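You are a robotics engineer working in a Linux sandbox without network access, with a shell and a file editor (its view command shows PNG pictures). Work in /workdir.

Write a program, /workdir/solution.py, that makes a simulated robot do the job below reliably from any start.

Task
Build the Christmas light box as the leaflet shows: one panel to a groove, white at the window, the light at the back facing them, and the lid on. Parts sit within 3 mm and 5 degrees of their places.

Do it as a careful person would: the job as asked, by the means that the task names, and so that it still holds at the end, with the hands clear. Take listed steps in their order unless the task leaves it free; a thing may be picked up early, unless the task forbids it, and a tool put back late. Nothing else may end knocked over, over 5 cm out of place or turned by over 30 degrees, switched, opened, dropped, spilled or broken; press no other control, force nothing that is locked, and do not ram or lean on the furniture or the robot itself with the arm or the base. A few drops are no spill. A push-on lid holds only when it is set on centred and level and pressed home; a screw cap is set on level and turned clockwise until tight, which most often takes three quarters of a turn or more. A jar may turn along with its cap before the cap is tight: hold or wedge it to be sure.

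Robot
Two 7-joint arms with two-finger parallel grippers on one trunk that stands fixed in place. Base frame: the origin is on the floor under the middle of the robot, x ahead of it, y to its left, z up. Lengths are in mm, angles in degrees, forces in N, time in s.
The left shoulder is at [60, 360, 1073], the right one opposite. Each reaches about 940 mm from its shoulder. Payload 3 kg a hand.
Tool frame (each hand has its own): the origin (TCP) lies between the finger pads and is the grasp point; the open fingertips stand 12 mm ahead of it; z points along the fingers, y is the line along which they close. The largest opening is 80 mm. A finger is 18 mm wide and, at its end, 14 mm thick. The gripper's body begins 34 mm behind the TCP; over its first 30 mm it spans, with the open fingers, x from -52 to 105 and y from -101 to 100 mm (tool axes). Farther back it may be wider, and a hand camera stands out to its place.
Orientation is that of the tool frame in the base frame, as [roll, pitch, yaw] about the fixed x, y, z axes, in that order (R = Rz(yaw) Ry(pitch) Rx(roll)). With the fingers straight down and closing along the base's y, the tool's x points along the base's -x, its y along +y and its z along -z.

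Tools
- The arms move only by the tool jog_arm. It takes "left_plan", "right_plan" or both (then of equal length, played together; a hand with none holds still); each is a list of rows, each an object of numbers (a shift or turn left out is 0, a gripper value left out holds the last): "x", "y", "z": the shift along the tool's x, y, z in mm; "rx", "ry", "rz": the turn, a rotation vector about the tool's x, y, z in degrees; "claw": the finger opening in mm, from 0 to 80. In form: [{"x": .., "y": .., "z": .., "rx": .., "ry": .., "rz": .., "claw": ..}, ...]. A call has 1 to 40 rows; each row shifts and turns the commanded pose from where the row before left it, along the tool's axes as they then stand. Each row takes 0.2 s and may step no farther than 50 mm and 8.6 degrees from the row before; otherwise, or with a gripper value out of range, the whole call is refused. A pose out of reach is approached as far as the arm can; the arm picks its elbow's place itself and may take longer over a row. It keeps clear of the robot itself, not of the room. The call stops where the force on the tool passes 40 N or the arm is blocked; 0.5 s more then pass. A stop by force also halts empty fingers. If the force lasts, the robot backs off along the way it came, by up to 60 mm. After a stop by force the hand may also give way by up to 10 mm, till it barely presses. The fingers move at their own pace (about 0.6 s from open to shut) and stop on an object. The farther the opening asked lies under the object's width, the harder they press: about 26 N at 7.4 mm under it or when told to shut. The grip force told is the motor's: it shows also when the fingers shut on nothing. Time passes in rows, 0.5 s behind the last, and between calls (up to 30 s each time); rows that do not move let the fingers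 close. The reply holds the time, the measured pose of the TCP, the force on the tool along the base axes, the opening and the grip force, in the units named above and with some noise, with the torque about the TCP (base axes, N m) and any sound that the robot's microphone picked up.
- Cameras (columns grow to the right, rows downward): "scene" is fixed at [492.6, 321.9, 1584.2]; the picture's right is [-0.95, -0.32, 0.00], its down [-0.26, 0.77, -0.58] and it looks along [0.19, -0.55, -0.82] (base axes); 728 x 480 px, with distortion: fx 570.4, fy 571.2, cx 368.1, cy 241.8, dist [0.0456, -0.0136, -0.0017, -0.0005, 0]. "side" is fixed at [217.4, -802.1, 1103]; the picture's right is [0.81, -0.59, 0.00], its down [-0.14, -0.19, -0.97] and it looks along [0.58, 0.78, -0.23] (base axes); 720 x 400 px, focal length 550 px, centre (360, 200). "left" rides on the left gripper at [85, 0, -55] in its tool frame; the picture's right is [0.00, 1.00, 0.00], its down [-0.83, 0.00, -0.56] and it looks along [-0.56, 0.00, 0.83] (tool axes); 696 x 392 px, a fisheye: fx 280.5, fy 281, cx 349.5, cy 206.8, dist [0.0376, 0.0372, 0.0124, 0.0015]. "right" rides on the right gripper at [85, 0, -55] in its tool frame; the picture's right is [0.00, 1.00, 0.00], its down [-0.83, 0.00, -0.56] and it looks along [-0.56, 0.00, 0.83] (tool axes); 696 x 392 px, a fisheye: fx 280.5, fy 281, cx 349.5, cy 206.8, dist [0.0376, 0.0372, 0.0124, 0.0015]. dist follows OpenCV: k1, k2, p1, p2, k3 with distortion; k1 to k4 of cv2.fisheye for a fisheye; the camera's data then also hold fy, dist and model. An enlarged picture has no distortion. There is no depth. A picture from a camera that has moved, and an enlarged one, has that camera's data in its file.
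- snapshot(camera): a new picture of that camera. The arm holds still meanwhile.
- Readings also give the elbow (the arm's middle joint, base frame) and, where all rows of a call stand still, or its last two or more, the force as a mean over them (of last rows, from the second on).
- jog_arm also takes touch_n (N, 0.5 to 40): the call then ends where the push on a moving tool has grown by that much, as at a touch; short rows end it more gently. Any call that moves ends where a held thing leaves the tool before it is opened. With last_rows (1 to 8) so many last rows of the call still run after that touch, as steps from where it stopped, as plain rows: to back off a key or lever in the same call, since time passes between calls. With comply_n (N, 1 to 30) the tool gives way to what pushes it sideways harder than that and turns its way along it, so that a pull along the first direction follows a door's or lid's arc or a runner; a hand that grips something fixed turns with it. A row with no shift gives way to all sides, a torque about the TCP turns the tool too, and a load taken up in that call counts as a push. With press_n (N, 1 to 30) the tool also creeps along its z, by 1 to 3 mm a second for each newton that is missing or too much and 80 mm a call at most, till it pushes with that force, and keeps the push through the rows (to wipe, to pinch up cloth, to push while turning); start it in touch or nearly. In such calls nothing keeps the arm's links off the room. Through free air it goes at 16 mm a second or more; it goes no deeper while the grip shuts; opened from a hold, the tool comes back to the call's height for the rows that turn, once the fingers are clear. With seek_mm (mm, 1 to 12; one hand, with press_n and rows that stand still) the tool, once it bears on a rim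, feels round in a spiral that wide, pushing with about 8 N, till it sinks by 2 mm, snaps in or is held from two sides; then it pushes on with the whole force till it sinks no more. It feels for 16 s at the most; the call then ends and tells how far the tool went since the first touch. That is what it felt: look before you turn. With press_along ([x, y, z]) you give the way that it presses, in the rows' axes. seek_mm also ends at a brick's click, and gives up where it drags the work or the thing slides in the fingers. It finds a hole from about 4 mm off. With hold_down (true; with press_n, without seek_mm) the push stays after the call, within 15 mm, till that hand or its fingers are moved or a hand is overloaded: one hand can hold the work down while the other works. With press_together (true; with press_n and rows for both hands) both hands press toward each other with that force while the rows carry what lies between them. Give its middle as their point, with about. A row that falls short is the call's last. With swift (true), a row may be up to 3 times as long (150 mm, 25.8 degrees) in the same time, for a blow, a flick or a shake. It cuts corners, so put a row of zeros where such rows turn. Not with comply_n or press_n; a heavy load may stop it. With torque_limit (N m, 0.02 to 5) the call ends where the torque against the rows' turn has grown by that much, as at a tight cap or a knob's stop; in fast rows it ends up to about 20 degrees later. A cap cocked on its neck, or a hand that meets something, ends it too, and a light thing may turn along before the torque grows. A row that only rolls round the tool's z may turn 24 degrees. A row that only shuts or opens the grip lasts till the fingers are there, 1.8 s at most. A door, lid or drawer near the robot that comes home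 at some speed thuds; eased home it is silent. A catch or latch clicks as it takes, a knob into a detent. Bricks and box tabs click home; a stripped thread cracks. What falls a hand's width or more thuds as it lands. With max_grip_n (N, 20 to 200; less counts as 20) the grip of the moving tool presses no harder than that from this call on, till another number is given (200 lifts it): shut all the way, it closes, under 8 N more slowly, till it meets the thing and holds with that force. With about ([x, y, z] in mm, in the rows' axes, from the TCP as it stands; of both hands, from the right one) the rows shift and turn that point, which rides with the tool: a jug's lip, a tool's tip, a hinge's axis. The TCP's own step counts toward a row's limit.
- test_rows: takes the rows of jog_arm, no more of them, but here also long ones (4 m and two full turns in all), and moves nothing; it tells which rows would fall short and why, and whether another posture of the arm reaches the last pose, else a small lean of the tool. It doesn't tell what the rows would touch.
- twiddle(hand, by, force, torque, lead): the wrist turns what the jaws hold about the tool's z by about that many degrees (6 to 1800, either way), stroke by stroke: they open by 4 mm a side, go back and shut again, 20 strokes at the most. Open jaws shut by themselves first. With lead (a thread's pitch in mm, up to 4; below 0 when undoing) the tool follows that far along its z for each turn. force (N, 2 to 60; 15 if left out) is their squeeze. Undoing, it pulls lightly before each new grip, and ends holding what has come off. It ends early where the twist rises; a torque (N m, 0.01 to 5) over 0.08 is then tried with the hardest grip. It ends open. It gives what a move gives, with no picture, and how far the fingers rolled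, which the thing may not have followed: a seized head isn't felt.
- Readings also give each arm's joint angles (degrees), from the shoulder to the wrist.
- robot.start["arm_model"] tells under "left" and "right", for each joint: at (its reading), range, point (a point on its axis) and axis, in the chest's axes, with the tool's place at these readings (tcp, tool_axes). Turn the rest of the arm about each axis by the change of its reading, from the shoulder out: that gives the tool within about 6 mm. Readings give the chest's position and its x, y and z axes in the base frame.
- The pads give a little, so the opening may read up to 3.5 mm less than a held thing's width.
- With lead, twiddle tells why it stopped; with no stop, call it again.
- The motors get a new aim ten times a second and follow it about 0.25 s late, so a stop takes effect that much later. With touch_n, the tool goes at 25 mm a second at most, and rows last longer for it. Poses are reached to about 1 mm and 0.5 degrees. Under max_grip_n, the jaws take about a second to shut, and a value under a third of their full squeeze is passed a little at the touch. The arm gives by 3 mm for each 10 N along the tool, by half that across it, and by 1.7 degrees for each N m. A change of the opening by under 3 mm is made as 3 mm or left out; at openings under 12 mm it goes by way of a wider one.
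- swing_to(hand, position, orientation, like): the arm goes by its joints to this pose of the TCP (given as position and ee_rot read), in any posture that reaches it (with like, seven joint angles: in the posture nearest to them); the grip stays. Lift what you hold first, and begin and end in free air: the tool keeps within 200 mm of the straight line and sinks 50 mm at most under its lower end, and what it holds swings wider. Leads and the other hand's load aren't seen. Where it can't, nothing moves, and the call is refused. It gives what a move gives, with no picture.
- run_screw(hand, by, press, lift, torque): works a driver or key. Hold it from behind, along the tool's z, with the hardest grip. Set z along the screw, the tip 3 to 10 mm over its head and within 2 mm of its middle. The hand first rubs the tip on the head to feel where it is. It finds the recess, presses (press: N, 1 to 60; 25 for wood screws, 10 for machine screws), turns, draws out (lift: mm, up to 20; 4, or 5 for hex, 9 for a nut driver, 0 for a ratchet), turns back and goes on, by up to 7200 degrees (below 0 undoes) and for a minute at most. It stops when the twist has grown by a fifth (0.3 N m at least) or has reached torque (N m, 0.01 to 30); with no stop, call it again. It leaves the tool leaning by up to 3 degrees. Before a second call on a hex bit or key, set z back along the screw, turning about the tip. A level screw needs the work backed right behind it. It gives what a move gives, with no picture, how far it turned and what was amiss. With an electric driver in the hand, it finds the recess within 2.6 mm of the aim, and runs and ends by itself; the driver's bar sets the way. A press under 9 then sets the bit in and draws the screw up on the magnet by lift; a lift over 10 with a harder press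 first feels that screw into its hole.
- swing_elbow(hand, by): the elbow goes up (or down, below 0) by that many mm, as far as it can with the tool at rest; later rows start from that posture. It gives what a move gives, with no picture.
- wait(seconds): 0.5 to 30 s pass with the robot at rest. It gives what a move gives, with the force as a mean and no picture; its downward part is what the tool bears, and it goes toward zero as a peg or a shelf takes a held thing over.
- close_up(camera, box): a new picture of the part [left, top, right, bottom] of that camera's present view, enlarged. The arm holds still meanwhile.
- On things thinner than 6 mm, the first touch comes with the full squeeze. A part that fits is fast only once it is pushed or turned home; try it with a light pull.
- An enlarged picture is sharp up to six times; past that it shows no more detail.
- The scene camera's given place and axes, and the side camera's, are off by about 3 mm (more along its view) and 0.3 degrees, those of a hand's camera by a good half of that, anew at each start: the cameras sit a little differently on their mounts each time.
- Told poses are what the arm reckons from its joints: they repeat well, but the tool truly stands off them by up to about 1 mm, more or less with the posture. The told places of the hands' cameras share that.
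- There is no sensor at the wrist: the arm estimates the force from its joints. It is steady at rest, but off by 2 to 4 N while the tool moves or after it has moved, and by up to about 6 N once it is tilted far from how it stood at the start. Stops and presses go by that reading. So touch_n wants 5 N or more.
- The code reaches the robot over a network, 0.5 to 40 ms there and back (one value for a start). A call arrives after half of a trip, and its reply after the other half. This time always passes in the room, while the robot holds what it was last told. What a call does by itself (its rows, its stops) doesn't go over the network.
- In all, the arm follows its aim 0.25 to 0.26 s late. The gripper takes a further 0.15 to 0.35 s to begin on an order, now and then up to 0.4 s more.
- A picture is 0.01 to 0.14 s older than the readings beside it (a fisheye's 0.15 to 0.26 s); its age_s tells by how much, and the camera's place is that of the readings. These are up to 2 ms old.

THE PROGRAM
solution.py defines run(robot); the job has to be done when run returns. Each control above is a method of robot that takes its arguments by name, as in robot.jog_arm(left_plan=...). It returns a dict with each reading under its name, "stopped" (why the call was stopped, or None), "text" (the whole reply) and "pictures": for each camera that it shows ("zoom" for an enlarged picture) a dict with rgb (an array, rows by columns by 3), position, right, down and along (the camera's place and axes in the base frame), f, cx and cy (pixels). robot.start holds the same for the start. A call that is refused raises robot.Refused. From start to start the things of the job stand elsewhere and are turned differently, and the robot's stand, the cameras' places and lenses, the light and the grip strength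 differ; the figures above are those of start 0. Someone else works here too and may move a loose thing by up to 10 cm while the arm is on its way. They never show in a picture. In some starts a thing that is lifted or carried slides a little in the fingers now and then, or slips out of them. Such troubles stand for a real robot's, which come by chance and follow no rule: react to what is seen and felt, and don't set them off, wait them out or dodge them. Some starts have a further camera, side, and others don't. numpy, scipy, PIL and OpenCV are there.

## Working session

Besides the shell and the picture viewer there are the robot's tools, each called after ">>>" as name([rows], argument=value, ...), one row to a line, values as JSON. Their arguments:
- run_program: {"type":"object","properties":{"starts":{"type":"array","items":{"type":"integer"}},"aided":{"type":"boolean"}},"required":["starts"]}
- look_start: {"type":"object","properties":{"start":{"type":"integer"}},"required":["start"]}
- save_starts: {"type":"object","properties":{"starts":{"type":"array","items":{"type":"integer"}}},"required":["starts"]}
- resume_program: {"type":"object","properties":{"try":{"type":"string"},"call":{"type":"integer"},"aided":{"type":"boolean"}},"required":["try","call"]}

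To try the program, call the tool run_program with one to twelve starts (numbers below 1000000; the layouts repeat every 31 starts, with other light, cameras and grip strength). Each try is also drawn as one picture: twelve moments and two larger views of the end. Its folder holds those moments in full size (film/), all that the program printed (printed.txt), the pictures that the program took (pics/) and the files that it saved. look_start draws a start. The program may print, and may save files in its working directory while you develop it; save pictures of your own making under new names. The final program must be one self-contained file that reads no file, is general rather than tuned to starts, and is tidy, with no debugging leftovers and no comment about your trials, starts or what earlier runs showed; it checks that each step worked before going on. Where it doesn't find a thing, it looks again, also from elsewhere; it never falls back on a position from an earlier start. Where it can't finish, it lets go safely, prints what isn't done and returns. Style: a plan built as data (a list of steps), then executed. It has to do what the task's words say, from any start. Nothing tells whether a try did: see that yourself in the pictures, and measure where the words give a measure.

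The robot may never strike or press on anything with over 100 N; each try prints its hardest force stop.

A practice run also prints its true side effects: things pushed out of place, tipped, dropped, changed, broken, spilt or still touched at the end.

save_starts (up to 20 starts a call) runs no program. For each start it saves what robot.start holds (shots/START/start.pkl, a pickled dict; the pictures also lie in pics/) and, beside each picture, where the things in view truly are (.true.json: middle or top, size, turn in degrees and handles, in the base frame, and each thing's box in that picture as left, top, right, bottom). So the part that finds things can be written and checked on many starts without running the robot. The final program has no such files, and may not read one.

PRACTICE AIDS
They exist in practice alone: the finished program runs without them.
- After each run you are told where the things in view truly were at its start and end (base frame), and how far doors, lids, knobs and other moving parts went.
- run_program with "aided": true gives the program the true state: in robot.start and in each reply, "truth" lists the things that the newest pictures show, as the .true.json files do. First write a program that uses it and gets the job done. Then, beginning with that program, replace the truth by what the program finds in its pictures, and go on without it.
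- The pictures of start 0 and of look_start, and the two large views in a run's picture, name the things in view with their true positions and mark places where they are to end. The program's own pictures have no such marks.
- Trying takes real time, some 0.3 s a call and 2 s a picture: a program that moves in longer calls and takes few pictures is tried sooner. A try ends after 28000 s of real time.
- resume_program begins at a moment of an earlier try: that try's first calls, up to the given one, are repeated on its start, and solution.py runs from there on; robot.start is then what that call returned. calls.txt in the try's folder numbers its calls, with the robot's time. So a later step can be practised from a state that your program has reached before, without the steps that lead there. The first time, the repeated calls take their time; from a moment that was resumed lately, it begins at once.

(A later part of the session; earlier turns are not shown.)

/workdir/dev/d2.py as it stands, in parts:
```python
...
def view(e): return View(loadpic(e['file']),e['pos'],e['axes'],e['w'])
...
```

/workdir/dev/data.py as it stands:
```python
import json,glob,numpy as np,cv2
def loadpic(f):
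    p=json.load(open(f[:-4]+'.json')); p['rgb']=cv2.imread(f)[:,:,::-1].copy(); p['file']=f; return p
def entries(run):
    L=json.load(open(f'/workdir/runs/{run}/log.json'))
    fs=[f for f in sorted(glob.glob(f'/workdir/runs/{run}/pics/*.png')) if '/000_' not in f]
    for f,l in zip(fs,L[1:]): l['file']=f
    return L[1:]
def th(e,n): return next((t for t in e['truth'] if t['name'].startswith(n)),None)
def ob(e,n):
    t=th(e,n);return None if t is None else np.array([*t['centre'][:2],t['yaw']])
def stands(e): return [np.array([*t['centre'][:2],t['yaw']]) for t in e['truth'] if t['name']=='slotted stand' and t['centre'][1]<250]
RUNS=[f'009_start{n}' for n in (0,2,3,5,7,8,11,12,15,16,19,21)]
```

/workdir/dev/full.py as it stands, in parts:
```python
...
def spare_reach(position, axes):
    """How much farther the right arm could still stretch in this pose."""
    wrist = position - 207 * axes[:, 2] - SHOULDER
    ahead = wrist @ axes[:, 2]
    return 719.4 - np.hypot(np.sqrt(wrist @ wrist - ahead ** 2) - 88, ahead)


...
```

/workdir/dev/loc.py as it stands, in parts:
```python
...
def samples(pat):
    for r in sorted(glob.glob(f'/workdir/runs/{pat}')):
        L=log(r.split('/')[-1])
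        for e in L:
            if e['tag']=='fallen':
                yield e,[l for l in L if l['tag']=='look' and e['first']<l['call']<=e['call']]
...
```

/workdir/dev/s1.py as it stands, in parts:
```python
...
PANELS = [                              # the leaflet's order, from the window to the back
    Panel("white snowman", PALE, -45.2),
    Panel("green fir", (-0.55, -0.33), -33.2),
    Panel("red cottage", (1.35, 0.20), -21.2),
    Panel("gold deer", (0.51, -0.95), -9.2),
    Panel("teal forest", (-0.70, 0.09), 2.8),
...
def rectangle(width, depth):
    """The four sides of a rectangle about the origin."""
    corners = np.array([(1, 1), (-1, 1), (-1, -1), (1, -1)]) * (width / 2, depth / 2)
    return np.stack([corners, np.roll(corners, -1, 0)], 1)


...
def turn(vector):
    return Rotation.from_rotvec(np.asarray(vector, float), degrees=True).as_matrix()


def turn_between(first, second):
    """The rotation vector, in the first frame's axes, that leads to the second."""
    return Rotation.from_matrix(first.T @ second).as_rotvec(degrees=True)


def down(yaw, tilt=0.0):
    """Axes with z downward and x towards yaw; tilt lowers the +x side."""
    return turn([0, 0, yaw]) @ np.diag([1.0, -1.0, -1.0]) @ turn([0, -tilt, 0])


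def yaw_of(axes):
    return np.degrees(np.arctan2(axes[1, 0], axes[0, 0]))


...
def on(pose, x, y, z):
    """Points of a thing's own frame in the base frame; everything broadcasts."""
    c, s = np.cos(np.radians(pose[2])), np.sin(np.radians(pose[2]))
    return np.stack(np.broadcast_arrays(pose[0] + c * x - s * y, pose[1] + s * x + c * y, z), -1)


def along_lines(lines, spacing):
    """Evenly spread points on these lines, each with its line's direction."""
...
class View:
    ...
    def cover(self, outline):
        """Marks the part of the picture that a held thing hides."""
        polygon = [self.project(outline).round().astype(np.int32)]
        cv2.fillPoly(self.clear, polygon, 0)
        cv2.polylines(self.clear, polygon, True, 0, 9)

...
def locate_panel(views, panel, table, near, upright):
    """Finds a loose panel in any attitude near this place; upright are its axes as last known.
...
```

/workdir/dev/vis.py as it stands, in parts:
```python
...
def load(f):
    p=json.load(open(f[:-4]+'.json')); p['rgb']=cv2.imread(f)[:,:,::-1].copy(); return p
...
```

```bash
cd /workdir; cat dev/s3.py; cat dev/wrap.py; cat dev/mk.sh
```

```text
# ---------------------------------------------------------------------------- the job

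PARKED = (430.0, 540.0, 1100.0)         # the left hand, out of the way
WITHDRAWN = (500.0, -370.0, 1080.0)     # the right hand, when all is done
OUTLOOKS = [((640, -380, 1080), -18), ((640, -170, 1080), -18), ((620, 30, 1080), -18),      # place and tilt
            ((720, 20, 1060), 0), ((750, -170, 1060), 0), ((750, -380, 1060), 0)]
OTHER_OUTLOOKS = [(0, 0, 0), (-30, 45, 20), (20, -45, 0), (-60, 0, 40)]                     # shifts of them

# A panel's way into its groove, as inset, height and roll: the near corner goes in and slides up to
# the wall; the far corner follows; the panel comes level.
INSET = 2.2
ENTRY = [[(INSET, -3, ROLL), (0, -6.5, ROLL)], [(0, -15, ROLL)], [(-0.6, -17, 0), (0.5, -24, 0)]]


class Thing:
    """Something on the table, as it was last seen."""

    def __init__(self, name, shape):
        self.name, self.shape = name, shape
        self.pose, self.z = None, shape.top
        self.home = None                # where it stood before the robot slid it

    @property
    def footprint(self):
        return self.pose, self.shape.size

    def found_at(self, pose):
        """Takes a pose whose yaw is known but for a half turn."""
        yaw = -90 if self.pose is None else self.pose[2]
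        self.pose, self.z = np.append(pose[:2], yaw + wrap(pose[2] - yaw, 180)), self.shape.top


class Job:
    def __init__(self, robot):
        self.arm, self.left = Arm(robot, "right"), Arm(robot, "left")
        self.case, self.lid = Thing("case", CASE), Thing("lid", LID)
        self.stands = [Thing("right stand", STAND), Thing("left stand", STAND)]
        self.table = self.front = None  # the table's colour and its front edge
        self.slots = {}                 # the stand and the grip for each panel that is not in the case yet
        self.held = None                # the panel or lid in the hand
        self.gripped = self.hold = None  # how it was taken, and how it was last seen to be held
        self.closed = False
        self.surveys = 0

    # -- finding things

    def park_left_hand(self):
        if self.left.position[1] < PARKED[1] - 90:
            self.left.rise(PARKED[2])
            self.left.move((np.array(PARKED), down(180)))

    def survey(self):
        """Looks over the whole table, each time from somewhat different places."""
        shift = np.array(OTHER_OUTLOOKS[self.surveys % len(OTHER_OUTLOOKS)], float)
        self.surveys += 1
        views = []
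        for place, tilt in OUTLOOKS:
            self.arm.travel(place + shift, down(180, tilt), 1040, claw=None if self.held else 80)
            views.append(self.arm.look())
        self.table = table_colour(views, *WORK_AREA)
        self.front = table_front(views, self.table)
        wanted = [(STAND, self.stands)] if self.closed else [(STAND, self.stands), (RIM, [self.case]), (LID, [self.lid])]
        for shape, things in wanted:
            poses = sorted(find(views, shape, self.table, len(things)), key=lambda pose: pose[1])
            if len(poses) < len(things):
                raise Setback(f"the {' or '.join(thing.name for thing in things)} is not to be seen")
            for thing, pose in zip(things, poses):
                thing.found_at(pose)
        return views

    def find_parts(self):
        views = self.survey()
        places = list(product(self.stands, SLOTS))
        merits = np.array([slot_contents(views, stand.pose, slot, self.table) for stand, slot in places]).T
        if merits.max(1).min() < 0.04:
            raise Setback("a panel is not to be seen")
        brightness = np.array([edge_brightness(views, stand.pose, slot) for stand, slot in places])
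        merits[-1] *= np.median(brightness) / brightness        # of the two pale ones, the light has dark edges
        for panel, place in zip(PANELS, linear_sum_assignment(merits, maximize=True)[1]):
            self.slots[panel] = places[place][0], panel_grip(panel, places[place][1])

    def sight(self, thing, half=10, view=None):
        """Brings the thing's pose up to date from a close view."""
        view = view or self.arm.look()
        x, z = along_lines(rectangle(PANEL_WIDTH, PANEL_TOP - STAND.top), 15)[0].T
        for stand, grip in self.slots.values():
            if stand is thing:
                view.cover(on(stand.pose, x, grip.y, z + (PANEL_TOP + STAND.top) / 2))
        sighting = track(view, thing.shape, thing.pose, self.table, half)
        if sighting.share < 0.6:
            raise Setback(f"the {thing.name} is not where it was")
        thing.pose, thing.z = sighting.pose, sighting.z

    def inspect_case(self):
        """Measures the case from above and sees on which side its window is."""
        self.arm.travel(*within_reach(on(self.case.pose, 0, 0, 960), down(180)), CARRY_Z)
        view = self.arm.look()
        rim = face_front(view, track(view, RIM, self.case.pose, self.table, 14, 6))
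        if rim is None:
            raise Setback("the case's grooves are not to be seen")
        self.case.pose = rim.pose
        self.sight(self.case, view=view)

    # -- taking hold and sliding

    def take_hold(self, thing, grip):
        """Looks at the thing from just above the grip, comes down on it gently and shuts the fingers."""
        self.arm.travel(*hand_on(thing.pose, grip, 60), CLEAR_Z, claw=grip.width + 32)
        self.sight(thing)
        self.arm.move(hand_on(thing.pose, grip, 30))
        if self.arm.feel(hand_on(thing.pose, grip), step=10):
            raise Setback(f"the hand met something on its way down to the {thing.name}")
        self.arm.grip(0)
        if not self.grips(grip.width):
            raise Setback(f"the fingers closed to {self.arm.opening} mm, not on the {grip.width} mm expected")

    def grips(self, width):
        return max(0.6, width - 3.5) < self.arm.opening < width + 2

    def slide(self, thing, plan):
        if plan is None:
            raise Setback(f"there is no room to slide the {thing.name}")
        path, grip = plan
        self.take_hold(thing, grip)
        if thing.home is None:
            thing.home = thing.pose
        self.arm.move(*(hand_on(pose, grip) for pose in np.linspace(thing.pose, path[-1], 5)), step=7, swing=2)
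        thing.pose = path[-1]
        self.arm.grip(grip.width + 22)
        self.arm.move(hand_on(thing.pose, grip, 60))
        self.sight(thing, 16)

    def knob_grip(self):
        """The grip on the lid's knob that faces most nearly ahead and keeps the hand's body off what is tall."""
        tall = [self.case.footprint] + [((*on(stand.pose, 0, grip.y, 0)[:2], stand.pose[2]), (PANEL_WIDTH, grip.width))
                                        for stand, grip in self.slots.values()]

        def merit(yaw):
            body = (*on((*self.lid.pose[:2], yaw), 26.5, 0, 0)[:2], yaw), (157, 202)
            return min(10, *(clearance(body, footprint) for footprint in tall)) - abs(yaw - 180) / 30

        return Grip(0, 0, KNOB_GRIP_Z, max(range(105, 286, 15), key=merit) - self.lid.pose[2], 0, KNOB_WIDTH)

    def bring_case_in_reach(self):
        """Slides the case to where the arm can serve its grooves, and the lid out of its way first."""
        self.inspect_case()
        panels = [panel for panel in PANELS if panel in self.slots]
        if case_in_reach(self.case.pose, panels, 8):
            return
        walls = [grip for grip in CASE_GRIPS if panels == PANELS or (grip.y > 0 and PANELS[-1] in panels)]
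        plan = plan_slide(self.case, walls, self.stands, range(-60, 61, 5),
                          lambda pose: case_in_reach(pose, panels, 14), self.front)

        def lid_clear(pose, room=12):
            return all(clearance((place, CASE.size), (pose, LID.size)) >= room for place in plan[0][2:])

        if plan and not lid_clear(self.lid.pose, 3):
            self.slide(self.lid, plan_slide(self.lid, [self.knob_grip()], [self.case, *self.stands], [0], lid_clear, self.front))
        self.slide(self.case, plan)
        if not case_in_reach(self.case.pose, panels, 6):
            raise Setback("the case is still out of reach")

    def bring_stand_in_reach(self, stand):
        """Draws the stand nearer by one of its panels, more or less lengthwise."""
        grips = [grip for owner, grip in self.slots.values() if owner is stand]
        if panels_in_reach(stand.pose, grips, 7):
            return

        def suits(pose):
            return abs((pose - stand.pose) @ on((0, 0, pose[2]), 1, 0, 0)) <= 20 and panels_in_reach(pose, grips, 16)

        others = [thing for thing in (self.case, self.lid, *self.stands) if thing is not stand]
        self.slide(stand, plan_slide(stand, [grip._replace(z=836, tilt=0) for grip in grips], others, [0], suits, self.front))
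        if not panels_in_reach(stand.pose, grips, 5):
            raise Setback(f"the {stand.name} is still out of reach")

    def push_stand_back(self, stand):
        """Pushes an emptied stand that was drawn nearer back to its place, with both fingertips on its front."""
        loaded = any(owner is stand for owner, _ in self.slots.values())
        if loaded or stand.home is None or stand.home[0] - stand.pose[0] < 20:
            return
        grip = Grip(0, -STAND.size[1] / 2 - 9, 758, -90, 0, 0)
        self.arm.travel(*hand_on(stand.pose, grip._replace(y=-60), 160), CLEAR_Z, claw=80)
        self.sight(stand)
        before = grip._replace(y=grip.y - 12)
        self.arm.move(hand_on(stand.pose, before, 130), hand_on(stand.pose, before, 30))
        if self.arm.feel(hand_on(stand.pose, before), step=10):
            raise Setback(f"the hand met something in front of the {stand.name}")
        self.arm.move(hand_on(stand.pose, grip), hand_on(stand.home, grip), hand_on(stand.home, before), step=7, swing=2)
        stand.pose = stand.home
        self.arm.move(hand_on(stand.pose, before, 130), hand_on(stand.pose, grip._replace(y=-60), 160))
        self.sight(stand, 25)

    # -- the panels

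    def put_panel_in(self, panel):
        if not self.held:
            if not case_in_reach(self.case.pose, [panel], 2):
                self.bring_case_in_reach()
            self.take_panel(panel)
        self.line_up(panel)
        for stage in ENTRY:
            if self.arm.feel(*(self.over_groove(panel, *mark) for mark in stage)):
                raise Setback("the panel caught on the case")
            if far_end_shift(self.arm.look(END_BOXES[0]), panel, self.hold) > 3.5:
                raise Setback("the panel turned in the fingers")
        position, axes = self.over_groove(panel, *ENTRY[-1][-1])
        if self.arm.feel((np.append(position[:2], RELEASE_Z), axes), step=10, force=12):
            raise Setback("the panel stuck in its groove")
        self.arm.grip(panel.thickness + 14)
        self.held = None
        del self.slots[panel]

    def take_panel(self, panel):
        stand, grip = self.slots[panel]
        if not panels_in_reach(stand.pose, [grip], 2):
            self.bring_stand_in_reach(stand)
        self.take_hold(stand, grip)
        top, axes = self.arm.holding(on(stand.pose, 0, grip.y, PANEL_TOP), down(stand.pose[2]))
        self.held = panel
        self.gripped = self.hold = Hold(top * (1, 0, 1), turn(turn_between(np.eye(3), axes) * (0, 1, 0)))
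        self.arm.rise(CARRY_Z, step=25)

    def over_groove(self, panel, inset, height, roll):
        return over_groove(self.case.pose, self.case.z, panel.groove, self.hold, inset, height, roll)

    def line_up(self, panel):
        """Hovers over the groove until two looks in a row agree on the way in."""
        self.arm.travel(*self.over_groove(panel, INSET, 18, ROLL), CARRY_Z, step=30)
        last = None
        for _ in range(5):
            view = self.arm.look(STRIP_BOX)
            self.sight_panel(view, panel)
            self.sight(self.case, view=view)
            position, axes = self.over_groove(panel, INSET, 8, ROLL)
            foot = position + axes @ (60, 0, 70)
            if last and np.linalg.norm(foot - last[0]) < 2 and np.linalg.norm(turn_between(last[1], axes)) < 1.5:
                return
            last = foot, axes
            self.arm.move((position, axes), step=10, swing=3)
        raise Setback("the looks at the panel over its groove do not agree")

    def sight_panel(self, view, panel):
        """Measures how the panel lies between the pads now."""
        hold, share = fit_held_panel(view, [self.arm.look(box) for box in END_BOXES], panel, self.gripped, self.hold)
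        if share < 0.55:
            raise Setback("the panel is not to be seen in the hand")
        self.hold = hold

    def check_panel(self, panel):
        self.arm.travel(*over_groove(self.case.pose, RIM_Z, panel.groove, PANEL_HOLD, 0, 14, 0), CLEAR_Z, claw=40)
        view = self.arm.look()
        self.sight(self.case, view=view)
        if groove_filling(view, self.case, panel, self.table) < 0.5:
            raise Setback("the panel is not to be seen in its groove")

    # -- the lid

    def put_lid_on(self):
        if not case_in_reach(self.case.pose, [], 2):
            self.bring_case_in_reach()
        grip = self.knob_grip()
        yaw = 200 + wrap(self.case.pose[2] + grip.yaw - 200, 180)
        self.arm.travel(*within_reach(on(self.case.pose, 0, 0, 925), down(yaw)), CLEAR_Z, claw=53)
        self.sight(self.case)
        self.arm.move((on(self.case.pose, 0, 0, 872), down(yaw)))
        self.sight(self.case, 4)     # from where the lid will be seen, so that the camera's errors cancel

        self.take_hold(self.lid, grip)
        self.held, self.hold = self.lid, self.arm.holding(on(self.lid.pose, 0, 0, self.lid.z), down(self.lid.pose[2]))
        self.arm.rise(890, step=20)
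        self.sight_lid()
        flat = down(yaw - grip.yaw)

        def over_case(height):
            return hand_holding(self.hold, on(self.case.pose, 0, 0, self.case.z + LID_ON_Z - RIM_Z + height), flat)

        self.arm.travel(*over_case(22), 890, step=30)
        self.sight_lid()
        self.arm.move(over_case(16), step=4, swing=2)
        if not self.arm.feel(over_case(-7), step=1.5) or self.arm.position[2] > over_case(3)[0][2]:
            raise Setback("the lid did not come down over the rim")
        self.arm.jog([{"z": 1.2}] * 4 + [{"z": -1.2}] * 4)      # presses it home
        self.arm.grip(53)
        self.held, self.closed = None, True

    def sight_lid(self):
        """Measures how the lid hangs in the hand now."""
        top, axes = self.arm.position + self.arm.axes @ self.hold.top, self.arm.axes @ self.hold.axes
        lid = fit_held_lid(self.arm.look(), np.append(top[:2], yaw_of(axes)), top[2], self.table)
        if lid.share < 0.6:
            raise Setback("the lid is not to be seen in the hand")
        axes = turn([0, 0, lid.pose[2]]) @ turn([lid.slant[1], -lid.slant[0], 0]) @ down(0)
        self.hold = self.arm.holding(on(lid.pose, 0, 0, lid.z), axes)

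    def check_lid(self):
        self.arm.travel(*within_reach(on(self.case.pose, 0, 0, 925), down(yaw_of(self.arm.axes))), CLEAR_Z)
        lid = track(self.arm.look(), LID._replace(top=LID_ON_Z), self.case.pose, self.table)
        if lid.share < 0.62 or abs(lid.z - self.case.z - LID_ON_Z + RIM_Z) > 4:
            raise Setback("the lid is not to be seen sitting on the case")

    # -- after a setback, and at the end

    def set_down(self):
        """Returns what the hand holds to where it came from."""
        if self.held is self.lid:
            top, axes, width = on(self.lid.pose, 0, 0, LID.top), down(self.lid.pose[2]), KNOB_WIDTH
        else:
            stand, grip = self.slots[self.held]
            top, axes, width = on(stand.pose, 0, grip.y, PANEL_TOP), down(stand.pose[2]), grip.width
        position, axes = hand_holding(self.hold, top, axes)
        self.arm.travel(position + (0, 0, 35), axes, CARRY_Z, step=30)
        self.arm.feel((position - (0, 0, 3), axes), step=4)
        self.arm.grip(width + 32)
        self.held = None

    def get_clear(self):
        """Lifts the hand away from whatever it is at; it keeps hold only of a panel or the lid."""
        self.arm.jog([{"x": 0}])
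        if self.held and not self.grips(KNOB_WIDTH if self.held is self.lid else self.held.thickness):
            self.held = None
        if not self.held:
            self.arm.grip(min(80, self.arm.opening + 20))
        self.arm.rise(CARRY_Z, step=10)

    def regroup(self, attempt):
        """Gets clear and looks at the table anew. A panel that keeps failing is set down, to be taken afresh."""
        self.get_clear()
        if self.held is self.lid:
            self.set_down()
        if self.table is not None:
            self.survey()
        if self.held and attempt % 3 == 0:
            self.set_down()

    def let_go(self):
        self.get_clear()
        if self.held:
            self.set_down()

    def withdraw(self):
        self.arm.travel(np.array(WITHDRAWN), down(180), CARRY_Z, claw=80)


# ---------------------------------------------------------------------------- the plan

ATTEMPTS = 6
Step = namedtuple("Step", "name action arguments", defaults=[()])


def carry_out(job, step):
    """Tries the step, with a fresh look after each setback; tells whether it worked."""
    for attempt in range(ATTEMPTS):
        try:
            if attempt:
                job.regroup(attempt)
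            step.action(*step.arguments)
            return True
        except Setback as setback:
            print(f"Setback while trying to {step.name}: {setback}.")
    return False


def run(robot):
    job = Job(robot)
    building = [
        Step("move the left hand aside", job.park_left_hand),
        Step("find the parts", job.find_parts),
        Step("bring the case within reach", job.bring_case_in_reach),
        *(Step(f"bring the {stand.name} within reach", job.bring_stand_in_reach, [stand]) for stand in job.stands),
        *(step for panel in PANELS for step in (
            Step(f"put the {panel.name} panel in", job.put_panel_in, [panel]),
            Step(f"see the {panel.name} panel in its groove", job.check_panel, [panel]))),
        Step("put the lid on", job.put_lid_on),
        Step("see the lid on the case", job.check_lid),
    ]
    tidying = [
        Step("let go", job.let_go),
        *(Step(f"push the {stand.name} back", job.push_stand_back, [stand]) for stand in job.stands),
        Step("withdraw the hand", job.withdraw),
    ]
    while building and carry_out(job, building[0]):
        building.pop(0)
    undone = building + [step for step in tidying if not carry_out(job, step)]
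    print("Not done: " + "; ".join(step.name for step in undone) + "." if undone else "The light box is built.")


# ======== development logging only
import json as _json, time as _time
_out = None; _LOG = []; _T = {}; _S = dict(n=0, pic=0, t=0)
def _note(*a):
    with np.printoptions(precision=1, suppress=True, linewidth=250):
        _out.write("%3d %5.0f " % (_S['n'], _S['t']) + " ".join(("%.2f" % x if isinstance(x, float) else str(x)) for x in a) + "\n"); _out.flush()
class _Robot:
    def __init__(s, r): s._r = r; s.start = r.start; s.Refused = r.Refused; s._see(r.start)
    def _see(s, r):
        for t in r.get('truth') or []:
            n = t['name']
            if n == 'slotted stand':
                if t['centre'][1] > 250: continue
                n = 'left stand' if t['centre'][1] > -170 else 'right stand'
            _T[n] = t
        _S['t'] = r.get('time', _S['t'])
    def __getattr__(s, name):
        def call(**k):
            _S['n'] += 1; r = getattr(s._r, name)(**k); s._see(r)
            if r.get('pictures'): _S['pic'] = _S['n']
            if r.get('stopped'): _note('STOP', r['stopped'][:110], r.get('right_position'), r.get('right_contact_force'), r.get('right_width'))
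            extra = [l[:150] for l in r['text'].split('\n') if name == 'jog_arm' and not l.startswith(('left', 'right', 'time', 'chest', 'stopped'))]
            if extra: _note('TEXT', extra)
            return r
        return call
def _true(name):
    name = {'case': 'light box case', 'lid': 'red light', 'light': 'light panel'}.get(name, name)
    return next((t for k, t in _T.items() if k.startswith(name)), None)
def _log(tag, job_arm, **k):
    _LOG.append(dict(tag=tag, call=_S['pic'], truth=list(_T.values()), pos=job_arm.position, axes=job_arm.axes, w=job_arm.opening, **k))
def _err(pose, t, per=360):
    return '' if t is None else np.array([pose[0] - t['centre'][0], pose[1] - t['centre'][1], wrap(pose[2] - t['yaw'], per)])
_run, _track, _fhp, _fhl, _gf, _co, _ps, _look = run, track, fit_held_panel, fit_held_lid, groove_filling, carry_out, plan_slide, Arm.look
def _look2(self, box=None):
    _S['arm'] = self; v = _look(self, box); _log('look', self); return v
Arm.look = _look2
def track(views, shape, pose, *a):
    s = _track(views, shape, pose, *a)
    name = 'lid' if shape.colour == RED else 'case' if shape.size == CASE.size else 'left stand' if pose[1] > -170 else 'right stand'
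    _note('  track', name, s.pose, 'moved', s.pose - pose, 'err', _err(s.pose, _true(name), 180), 'dz %.1f' % (s.z - shape.top), s.share)
    _log('track', _S['arm'], name=name, pose=pose, got=s.pose, z=s.z, share=s.share); _S['last'] = s; return s
def fit_held_panel(view, ends, panel, gripped, last):
    h, share = _fhp(view, ends, panel, gripped, last); t = _true(panel.name); A = _S['arm']; q = A.axes @ h.axes; c = A.position + A.axes @ h.top + 46 * q[:, 2]
    _note('  held', panel.name[:5], 'slid', (h.top - gripped.top) @ gripped.axes, turn_between(gripped.axes, h.axes), share,
          '' if t is None else 'err %s tilt %.1f/%s' % (np.round((c - t['centre']) @ q, 1), np.degrees(np.arccos(-q[2, 2])), t['tilt']))
    _log('held', A, name=panel.name, gripped=gripped, last=last, got=c, gaxes=q, share=share); return h, share
_fes = far_end_shift
def far_end_shift(view, panel, hold):
    d = _fes(view, panel, hold); t = _true(panel.name); _note('  far', float(d), '' if t is None else 'tilt %s' % t['tilt']); _log('far', _S['arm'], name=panel.name, hold=hold, d=float(d)); return d
def fit_held_lid(view, pose, z, table):
    s = _fhl(view, pose, z, table); A = _S['arm']
    _note('  heldlid', 'moved', s.pose - pose, 'dz %.1f' % (s.z - z), s.slant, s.share, 'err', _err(s.pose, _true('lid'), 180))
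    _log('heldlid', A, pose=pose, z=z, table=table); return s
def groove_filling(view, case, panel, table):
    f = _gf(view, case, panel, table); t = _true(panel.name); c = _true('case')
    _note('  filling', f, '' if t is None else 'true %s tilt %s' % (np.round((np.array(t['centre']) - [*c['centre'][:2], 791]) @ turn([0, 0, c['yaw']]) - [0, panel.groove, 0], 1), t['tilt'])); return f
def plan_slide(thing, *a):
    p = _ps(thing, *a); _note('  plan', thing.name, None if p is None else (p[0][-1] - p[0][0], tuple(p[1])), 'front', a[-1]); return p
def carry_out(job, step):
    _note(step.name); return _co(job, step)
_init = Setback.__init__
Setback.__init__ = lambda self, *a: (_note('SETBACK', *a), _init(self, *a))[1]
def run(robot):
    global _out
    _out = open('notes.txt', 'w')
    try: _run(_Robot(robot)); _note('END')
    finally: _json.dump(_LOG, open('log.json', 'w'), default=lambda a: a.tolist())
cd /workdir; cat dev/s1.py dev/s2.py dev/s3.py > dev/full.py; cat dev/full.py ${1:-dev/wrap.py} > solution.py; python -c "import solution"; rm -rf __pycache__
```

```bash
cd /workdir; cat dev/drop.py; cat dev/loc.py; ls runs | tail -40; cat dev/mont.py
```

```text
# ---- practice: let go of panels on the way and record where they land
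def _drop_run(robot):
    job = Job(robot); arm = job.arm
    rng = np.random.default_rng(int(abs(robot.start['left_position'][0] * 10 + robot.start['right_position'][1] * 70)))
    def state(panel):
        t = _true(panel.name); return np.array(t['centre']), t.get('tilt'), t.get('yaw')
    job.park_left_hand(); job.find_parts(); job.bring_case_in_reach()
    for stand in job.stands: job.bring_stand_in_reach(stand)
    for panel in PANELS:
        try:
            for mode in ['high', 'high', rng.choice(['carry', 'case', 'high'])]:
                stand, grip = job.slots[panel]
                job.take_hold(stand, grip)
                top, axes = arm.holding(on(stand.pose, 0, grip.y, PANEL_TOP), down(stand.pose[2]))
                job.hold = Hold(top * (1, 0, 1), turn(turn_between(np.eye(3), axes) * (0, 1, 0)))
                if mode == 'high':
                    arm.rise(rng.uniform(900, 950), step=25)
                else:
                    arm.rise(CARRY_Z, step=25)
                    p, q = job.over_groove(panel, INSET, 18, ROLL); f = rng.uniform(0.1, 0.9) if mode == 'carry' else 1
                    p = arm.position + f * (p - arm.position); p[2] = CARRY_Z
                    y0, y1 = wrist_yaw(arm.position, arm.axes)[0], wrist_yaw(p, q)[0]
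                    arm.travel(*within_reach(p, down(y0 + f * (y1 - y0), 10 + 4 * f), 3), CARRY_Z, step=30)
                at, q = arm.position.copy(), arm.axes @ job.hold.axes
                arm.jog([{'claw': panel.thickness + 12}, {'x': 0}, {'x': 0}, {'x': 0}])
                arm.travel(*within_reach(np.append(at[:2], 1040), down(180)), 1000, claw=80); arm.look()
                c, tilt, yaw = state(panel); back = np.linalg.norm(c - on(stand.pose, 0, grip.y, 793)) < 7
                _note('DROP', panel.name, mode, at, 'BACK' if back else 'MISS', c, tilt, yaw)
                if not back: break
            if back:
                job.put_panel_in(panel); continue
            first = _S['n']
            for dx, dy, dz, yw, tl in [(-110, 0, 1010, 180, -22), (40, 0, 1010, 180, 20), (-40, -130, 1010, 180, 0), (-40, 130, 1010, 180, 0), (0, 0, 960, 180, 0), (0, 0, 980, 270, 0)]:
                arm.travel(*within_reach(np.array([c[0] + dx, c[1] + dy, dz]), down(yw, tl)), 1000); arm.look()
            _log('fallen', arm, name=panel.name, first=first, at=at, q=q, table=job.table, mode=str(mode),
                 stands=[s.pose for s in job.stands], case=job.case.pose, lid=job.lid.pose, front=job.front)
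            del job.slots[panel]
            if np.linalg.norm(c[:2] - job.case.pose[:2]) < 90 and c[2] > 800: break
        except Setback as s:
            _note('gave up', panel.name); job.held = None; job.slots.pop(panel, None)
            arm.jog([{'claw': 30}]); arm.rise(1000)
_run = _drop_run
from d2 import *
def samples(pat):
    for r in sorted(glob.glob(f'/workdir/runs/{pat}')):
        L=log(r.split('/')[-1])
        for e in L:
            if e['tag']=='fallen':
                yield e,[l for l in L if l['tag']=='look' and e['first']<l['call']<=e['call']]
def job(a):
    e,looks=a;pn=next(p for p in PANELS if p.name==e['name']);t=th(e,pn.name+' panel');t0=time.time()
    V=[view(l) for l in looks];V=V[:4]+V[5:] if len(V)==6 else V;[v.cover(on(e['lid'],*along_lines(rectangle(141,120),20)[0].T,z)) for v in V for z in(740,754) if pn.name[0]=='r'];m,q,s=locate_panel(V,pn,e['table'],np.array(e['at']),np.array(e['q']))
    txt='%s %s err %s tilt %.0f/%s yaw %.0f/%s score %.2f %.1fs'%(e['run'][-2:],pn.name[:5],(m-t['centre'])@q,np.degrees(np.arccos(-q[2,2])),t['tilt'],yaw_of(q),t['yaw'],s,time.time()-t0)
    k=0;pts=m+np.insert(along_lines(np.vstack([rectangle(124,92),[[(-62,-36),(62,-36)]]]),4)[0],1,0,axis=1)@q.T
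    c=V[k].project(m).astype(int);im=draw(V[k],looks[k]['file'],[(pts,(0,255,255))],s=2)
    im=cv2.copyMakeBorder(im,250,250,250,250,0)[c[1]*2+50:c[1]*2+450,c[0]*2:c[0]*2+500].copy();cv2.putText(im,txt[:8],(5,20),0,.6,(255,255,255),2)
    return txt,im
if __name__=='__main__':
    from multiprocessing import Pool
    with Pool(2) as p: R=p.map(job,list(samples(sys.argv[1])))
    for t,_ in R: print(t)
    mont([r[1] for r in R],'/tmp/a.png',4)
009_start2
009_start21
009_start3
009_start5
009_start7
009_start8
010_start31
010_start37
011_start37
012_start1
012_start11
012_start12
012_start15
012_start17
012_start19
012_start2
012_start21
012_start31
012_start6
012_start7
012_start8
013_start2
014_start2
014_start34
014_start35
014_start36
014_start40
014_start41
014_start44
014_start45
014_start47
014_start49
014_start51
014_start8
015_start62
015_start65
015_start66
015_start67
015_start71
015_start72
import sys,cv2,numpy as np
def mont(fs,out,cols=2):
    ims=[cv2.imread(f) if isinstance(f,str) else f for f in fs]
    H=max(i.shape[0] for i in ims);W=max(i.shape[1] for i in ims)
    rows=(len(ims)+cols-1)//cols
    M=np.zeros((H*rows,W*cols,3),np.uint8)
    for k,i in enumerate(ims):
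        r,c=divmod(k,cols);M[r*H:r*H+i.shape[0],c*W:c*W+i.shape[1]]=i
        if isinstance(fs[k],str): cv2.putText(M,fs[k].split('/')[-1][:-4],(c*W+3,r*H+14),0,.45,(0,255,255),1)
    cv2.imwrite(out,M)
if __name__=='__main__': mont(sys.argv[3:],sys.argv[1],int(sys.argv[2]))
```

```bash
cd /workdir/dev; OMP_NUM_THREADS=1 timeout 550 python loc.py '015_*' 2>&1 | cut -c1-250
```

```text
62 white err [211.5  27.1  18.4] tilt 42/0 yaw -91/-130.0 score 0.03 2.8s
62 green err [1.1 0.6 1.5] tilt 13/14 yaw -130/-130.0 score 0.38 2.7s
66 red c err [-0.7  1.1 -5.3] tilt 1/0 yaw -92/-92.0 score 0.30 2.8s
66 teal  err [-3.7 19.2  1.8] tilt 26/0 yaw -94/-94.0 score 0.00 2.7s
66 purpl err [-2.2  0.3 -2.3] tilt 6/7 yaw -95/-94.0 score 0.55 2.6s
67 green err [ 2.5 -1.9  2.8] tilt 47/52 yaw -86/-86.0 score 0.13 2.6s
67 teal  err [1.  1.2 3.6] tilt 89/90 yaw -87/-87.0 score 0.60 2.8s
67 light err [ -20.7  -99.9 -179.5] tilt 89/7 yaw -0/-86.0 score 0.06 2.7s
71 white err [243.5 -27.6 -31.2] tilt 33/0 yaw -77/-88.0 score 0.02 2.6s
71 gold  err [-1.7 -0.5  2.4] tilt 90/90 yaw 163/163.0 score 0.58 2.6s
71 teal  err [-1.6 16.5  6.6] tilt 28/0 yaw -90/-88.0 score 0.01 2.7s
71 blue  err [ 3.6 -2.3  1.9] tilt 45/46 yaw -91/-89.0 score 0.35 2.6s
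72 green err [ 2.3 -0.3 -2.9] tilt 1/0 yaw -89/-89.0 score 0.03 2.6s
72 gold  err [-0.6 43.7 32.4] tilt 77/0 yaw -88/-89.0 score 0.04 2.5s
72 teal  err [-0.9  1.1 -1.9] tilt 11/13 yaw -90/-89.0 score 0.37 2.8s
72 purpl err [-1.5 -0.7 -1.2] tilt 32/33 yaw -90/-89.0 score 0.51 2.7s
```

View /tmp/a.png

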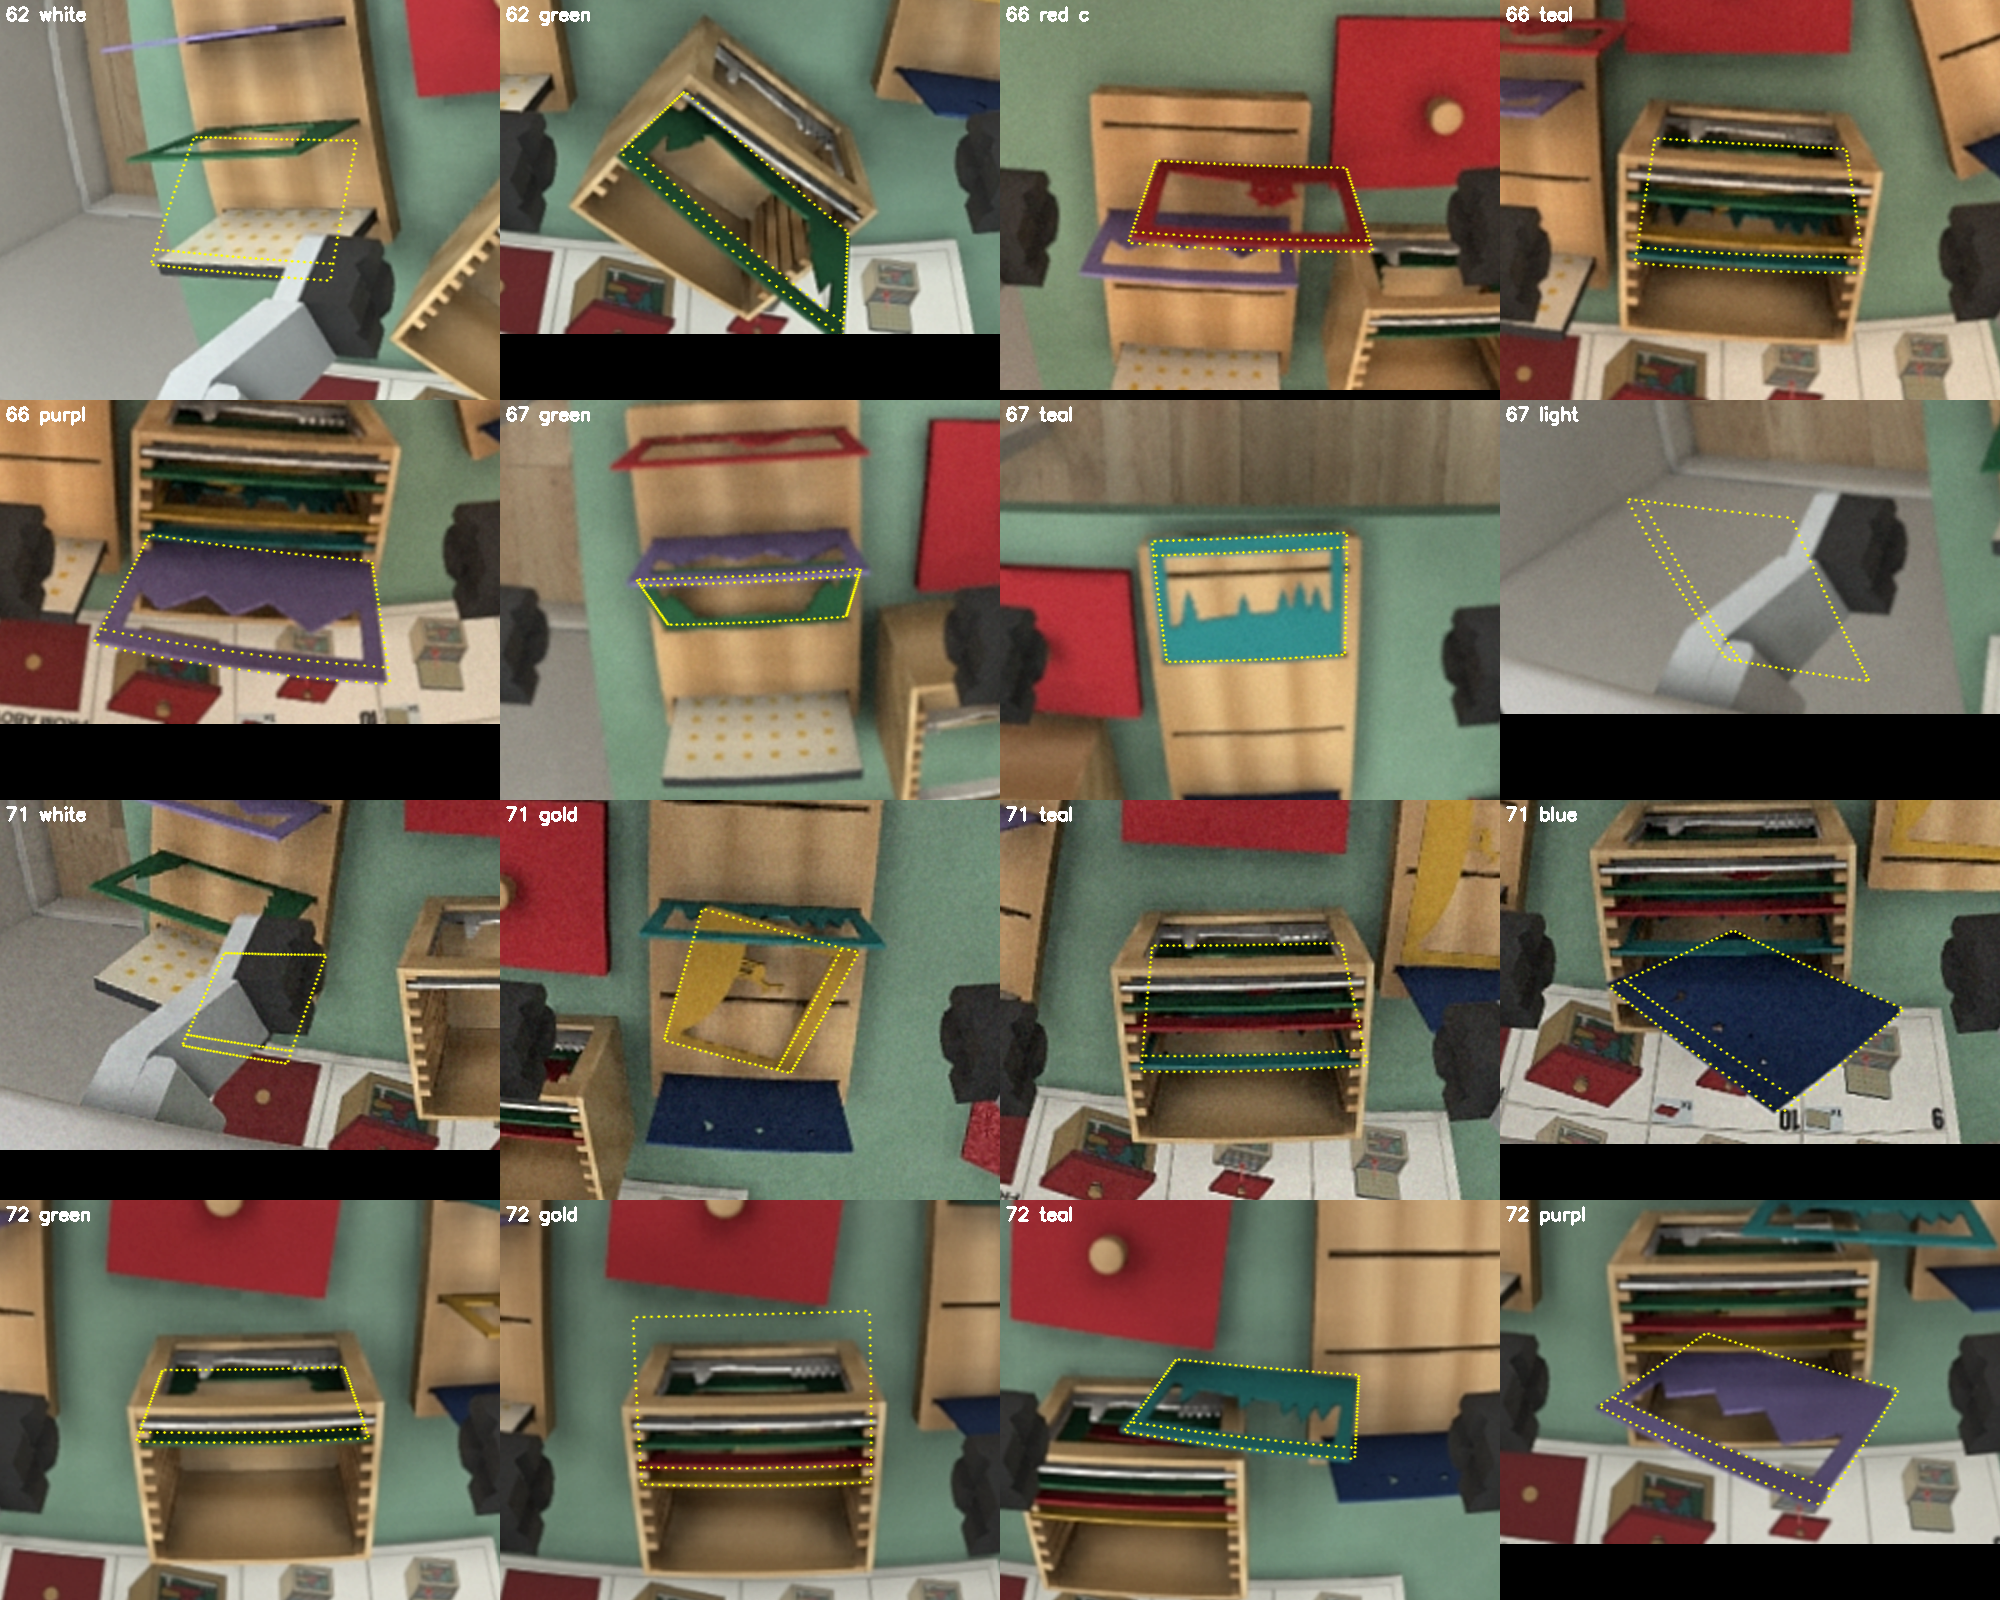

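```bash
cd /workdir/dev; cat d2.py; cat > t22.py <<'E'
from loc import *
import pickle,os
def job2(a):
    e,looks=a;pn=next(p for p in PANELS if p.name==e['name'])
    V=[view(l) for l in looks];V=V[:4]+V[5:] if len(V)==6 else V;[v.cover(on(e['lid'],*along_lines(rectangle(141,120),20)[0].T,z)) for v in V for z in(740,754) if pn.name[0]=='r']
    return e,locate_panel(V,pn,e['table'],np.array(e['at']),np.array(e['q']))
if not os.path.exists('/tmp/loose.pkl'):
    from multiprocessing import Pool
    with Pool(2) as p: R=p.map(job2,list(samples('015_*')))
    pickle.dump(R,open('/tmp/loose.pkl','wb'))
R=pickle.load(open('/tmp/loose.pkl','rb'))
np.set_printoptions(precision=0,suppress=True,linewidth=200)
for e,(m,q,s) in R:
    if s<.1: continue
    top=m-46*q[:,2]
    print(e['run'][-2:],e['name'],e['mode'],'top',top,'rot',turn_between(down(yaw_of(q)),q),'yaw %.0f'%yaw_of(q), 'case',np.array(e['case']))
    for lean in (0,-15,15):
        print('   lean',lean,[round(spare_reach(top+8*q[:,2],q@turn([lean,0,0])@turn([0,-t,0]))) for t in (-20,-10,0,10,20)])
E
OMP_NUM_THREADS=1 python t22.py
```

```text
import sys,json,glob,time;sys.path.insert(0,'/workdir/dev')
from full import *
from data import loadpic
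from mont import mont
np.set_printoptions(precision=1,suppress=True,linewidth=220)
def log(run,tag=None):
    L=json.load(open(f'/workdir/runs/{run}/log.json'))
    fs=[f for f in sorted(glob.glob(f'/workdir/runs/{run}/pics/*.png'),key=lambda f:int(f.split('/')[-1].split('_')[0])) if '/000_' not in f]
    calls=[e['call'] for e in L if e['tag']=='look']
    if len(fs)!=len(calls): print('picture count',run,len(fs),len(calls))
    F=dict(zip(calls,fs))
    for e in L:
        e['file']=F.get(e['call']);e['run']=run
        for k in('pos','axes','centre','paxes','got','gaxes','pose','table'):
            if k in e: e[k]=np.array(e[k])
    return [e for e in L if tag in(None,e['tag'])]
def view(e): return View(loadpic(e['file']),e['pos'],e['axes'],e['w'])
def th(e,n): return next((t for t in e['truth'] if t['name'].startswith(n)),None)
def boxpts(c,q,t,sp=3):
    size=np.array([124,t,92.]);C=np.array([(x,y,z) for x in(-.5,.5) for y in(-.5,.5) for z in(-.5,.5)])*size
    L=np.array([(a,b) for i,a in enumerate(C) for b in C[:i] if (a!=b).sum()==1 and ((a[2]<0 and b[2]<0) or (a[0]>0 and b[0]>0))])
    return c+along_lines(L,sp)[0]@q.T
def draw(v,file,items,s=2,crop=None,gain=1.3):
    im=cv2.resize(cv2.imread(file),None,fx=s,fy=s,interpolation=cv2.INTER_CUBIC);im=np.clip(im*gain,0,255).astype(np.uint8)
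    for pts,col in items:
        for (x,y) in (v.project(pts)+.5)*s-.5:
            if abs(x)<5000 and abs(y)<5000: cv2.circle(im,(int(x*16),int(y*16)),12,col,-1,cv2.LINE_AA,4)
    return im if crop is None else im[crop[1]*s:crop[3]*s,crop[0]*s:crop[2]*s]
62 green fir case top [ 782. -144.  911.] rot [  0. -13.   0.] yaw -130 case [ 818. -154. -130.]
   lean 0 [31, 62, 91, 115, 135]
   lean -15 [-1, 30, 59, 85, 108]
   lean 15 [57, 88, 116, 138, 155]
66 red cottage carry top [ 677. -288.  857.] rot [-1. -0. -0.] yaw -92 case [ 795. -159.  -94.]
   lean 0 [168, 177, 183, 187, 189]
   lean -15 [115, 121, 127, 132, 137]
   lean 15 [215, 225, 232, 235, 235]
66 purple mountain case top [ 810. -170.  918.] rot [-1. -6. -0.] yaw -95 case [ 794. -159.  -94.]
   lean 0 [11, 24, 35, 45, 54]
   lean -15 [-42, -31, -20, -8, 3]
   lean 15 [58, 73, 84, 93, 99]
67 green fir high top [ 649. -314.  817.] rot [47. -1.  0.] yaw -86 case [ 759. -149.   94.]
   lean 0 [292, 293, 292, 293, 292]
   lean -15 [279, 285, 286, 285, 280]
   lean 15 [293, 286, 275, 285, 292]
67 teal forest high top [544.  25. 761.] rot [89. -0.  0.] yaw -87 case [ 760. -148.   94.]
   lean 0 [187, 210, 228, 239, 244]
   lean -15 [203, 225, 240, 246, 244]
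   lean 15 [161, 184, 204, 219, 228]
71 gold deer carry top [711.  35. 781.] rot [ 89.  16. -16.] yaw 163 case [ 795. -168.  -88.]
   lean 0 [-252, -225, -195, -161, -125]
   lean -15 [-235, -210, -181, -148, -113]
   lean 15 [-254, -228, -197, -164, -127]
71 blue sky carry top [ 815. -190.  886.] rot [ -1. -45.  -1.] yaw -91 case [ 795. -168.  -88.]
   lean 0 [43, 46, 46, 45, 42]
   lean -15 [-10, -9, -9, -10, -10]
   lean 15 [88, 93, 94, 93, 88]
72 teal forest carry top [ 721. -101.  845.] rot [ -2. -11.  -0.] yaw -90 case [ 791. -160.  -89.]
   lean 0 [79, 93, 104, 113, 120]
   lean -15 [29, 40, 52, 62, 71]
   lean 15 [123, 137, 149, 156, 160]
72 purple mountain case top [ 806. -183.  894.] rot [ -2. -32.  -0.] yaw -90 case [ 791. -160.  -89.]
   lean 0 [44, 49, 52, 54, 54]
   lean -15 [-9, -6, -4, -1, 1]
   lean 15 [90, 97, 101, 102, 99]
```

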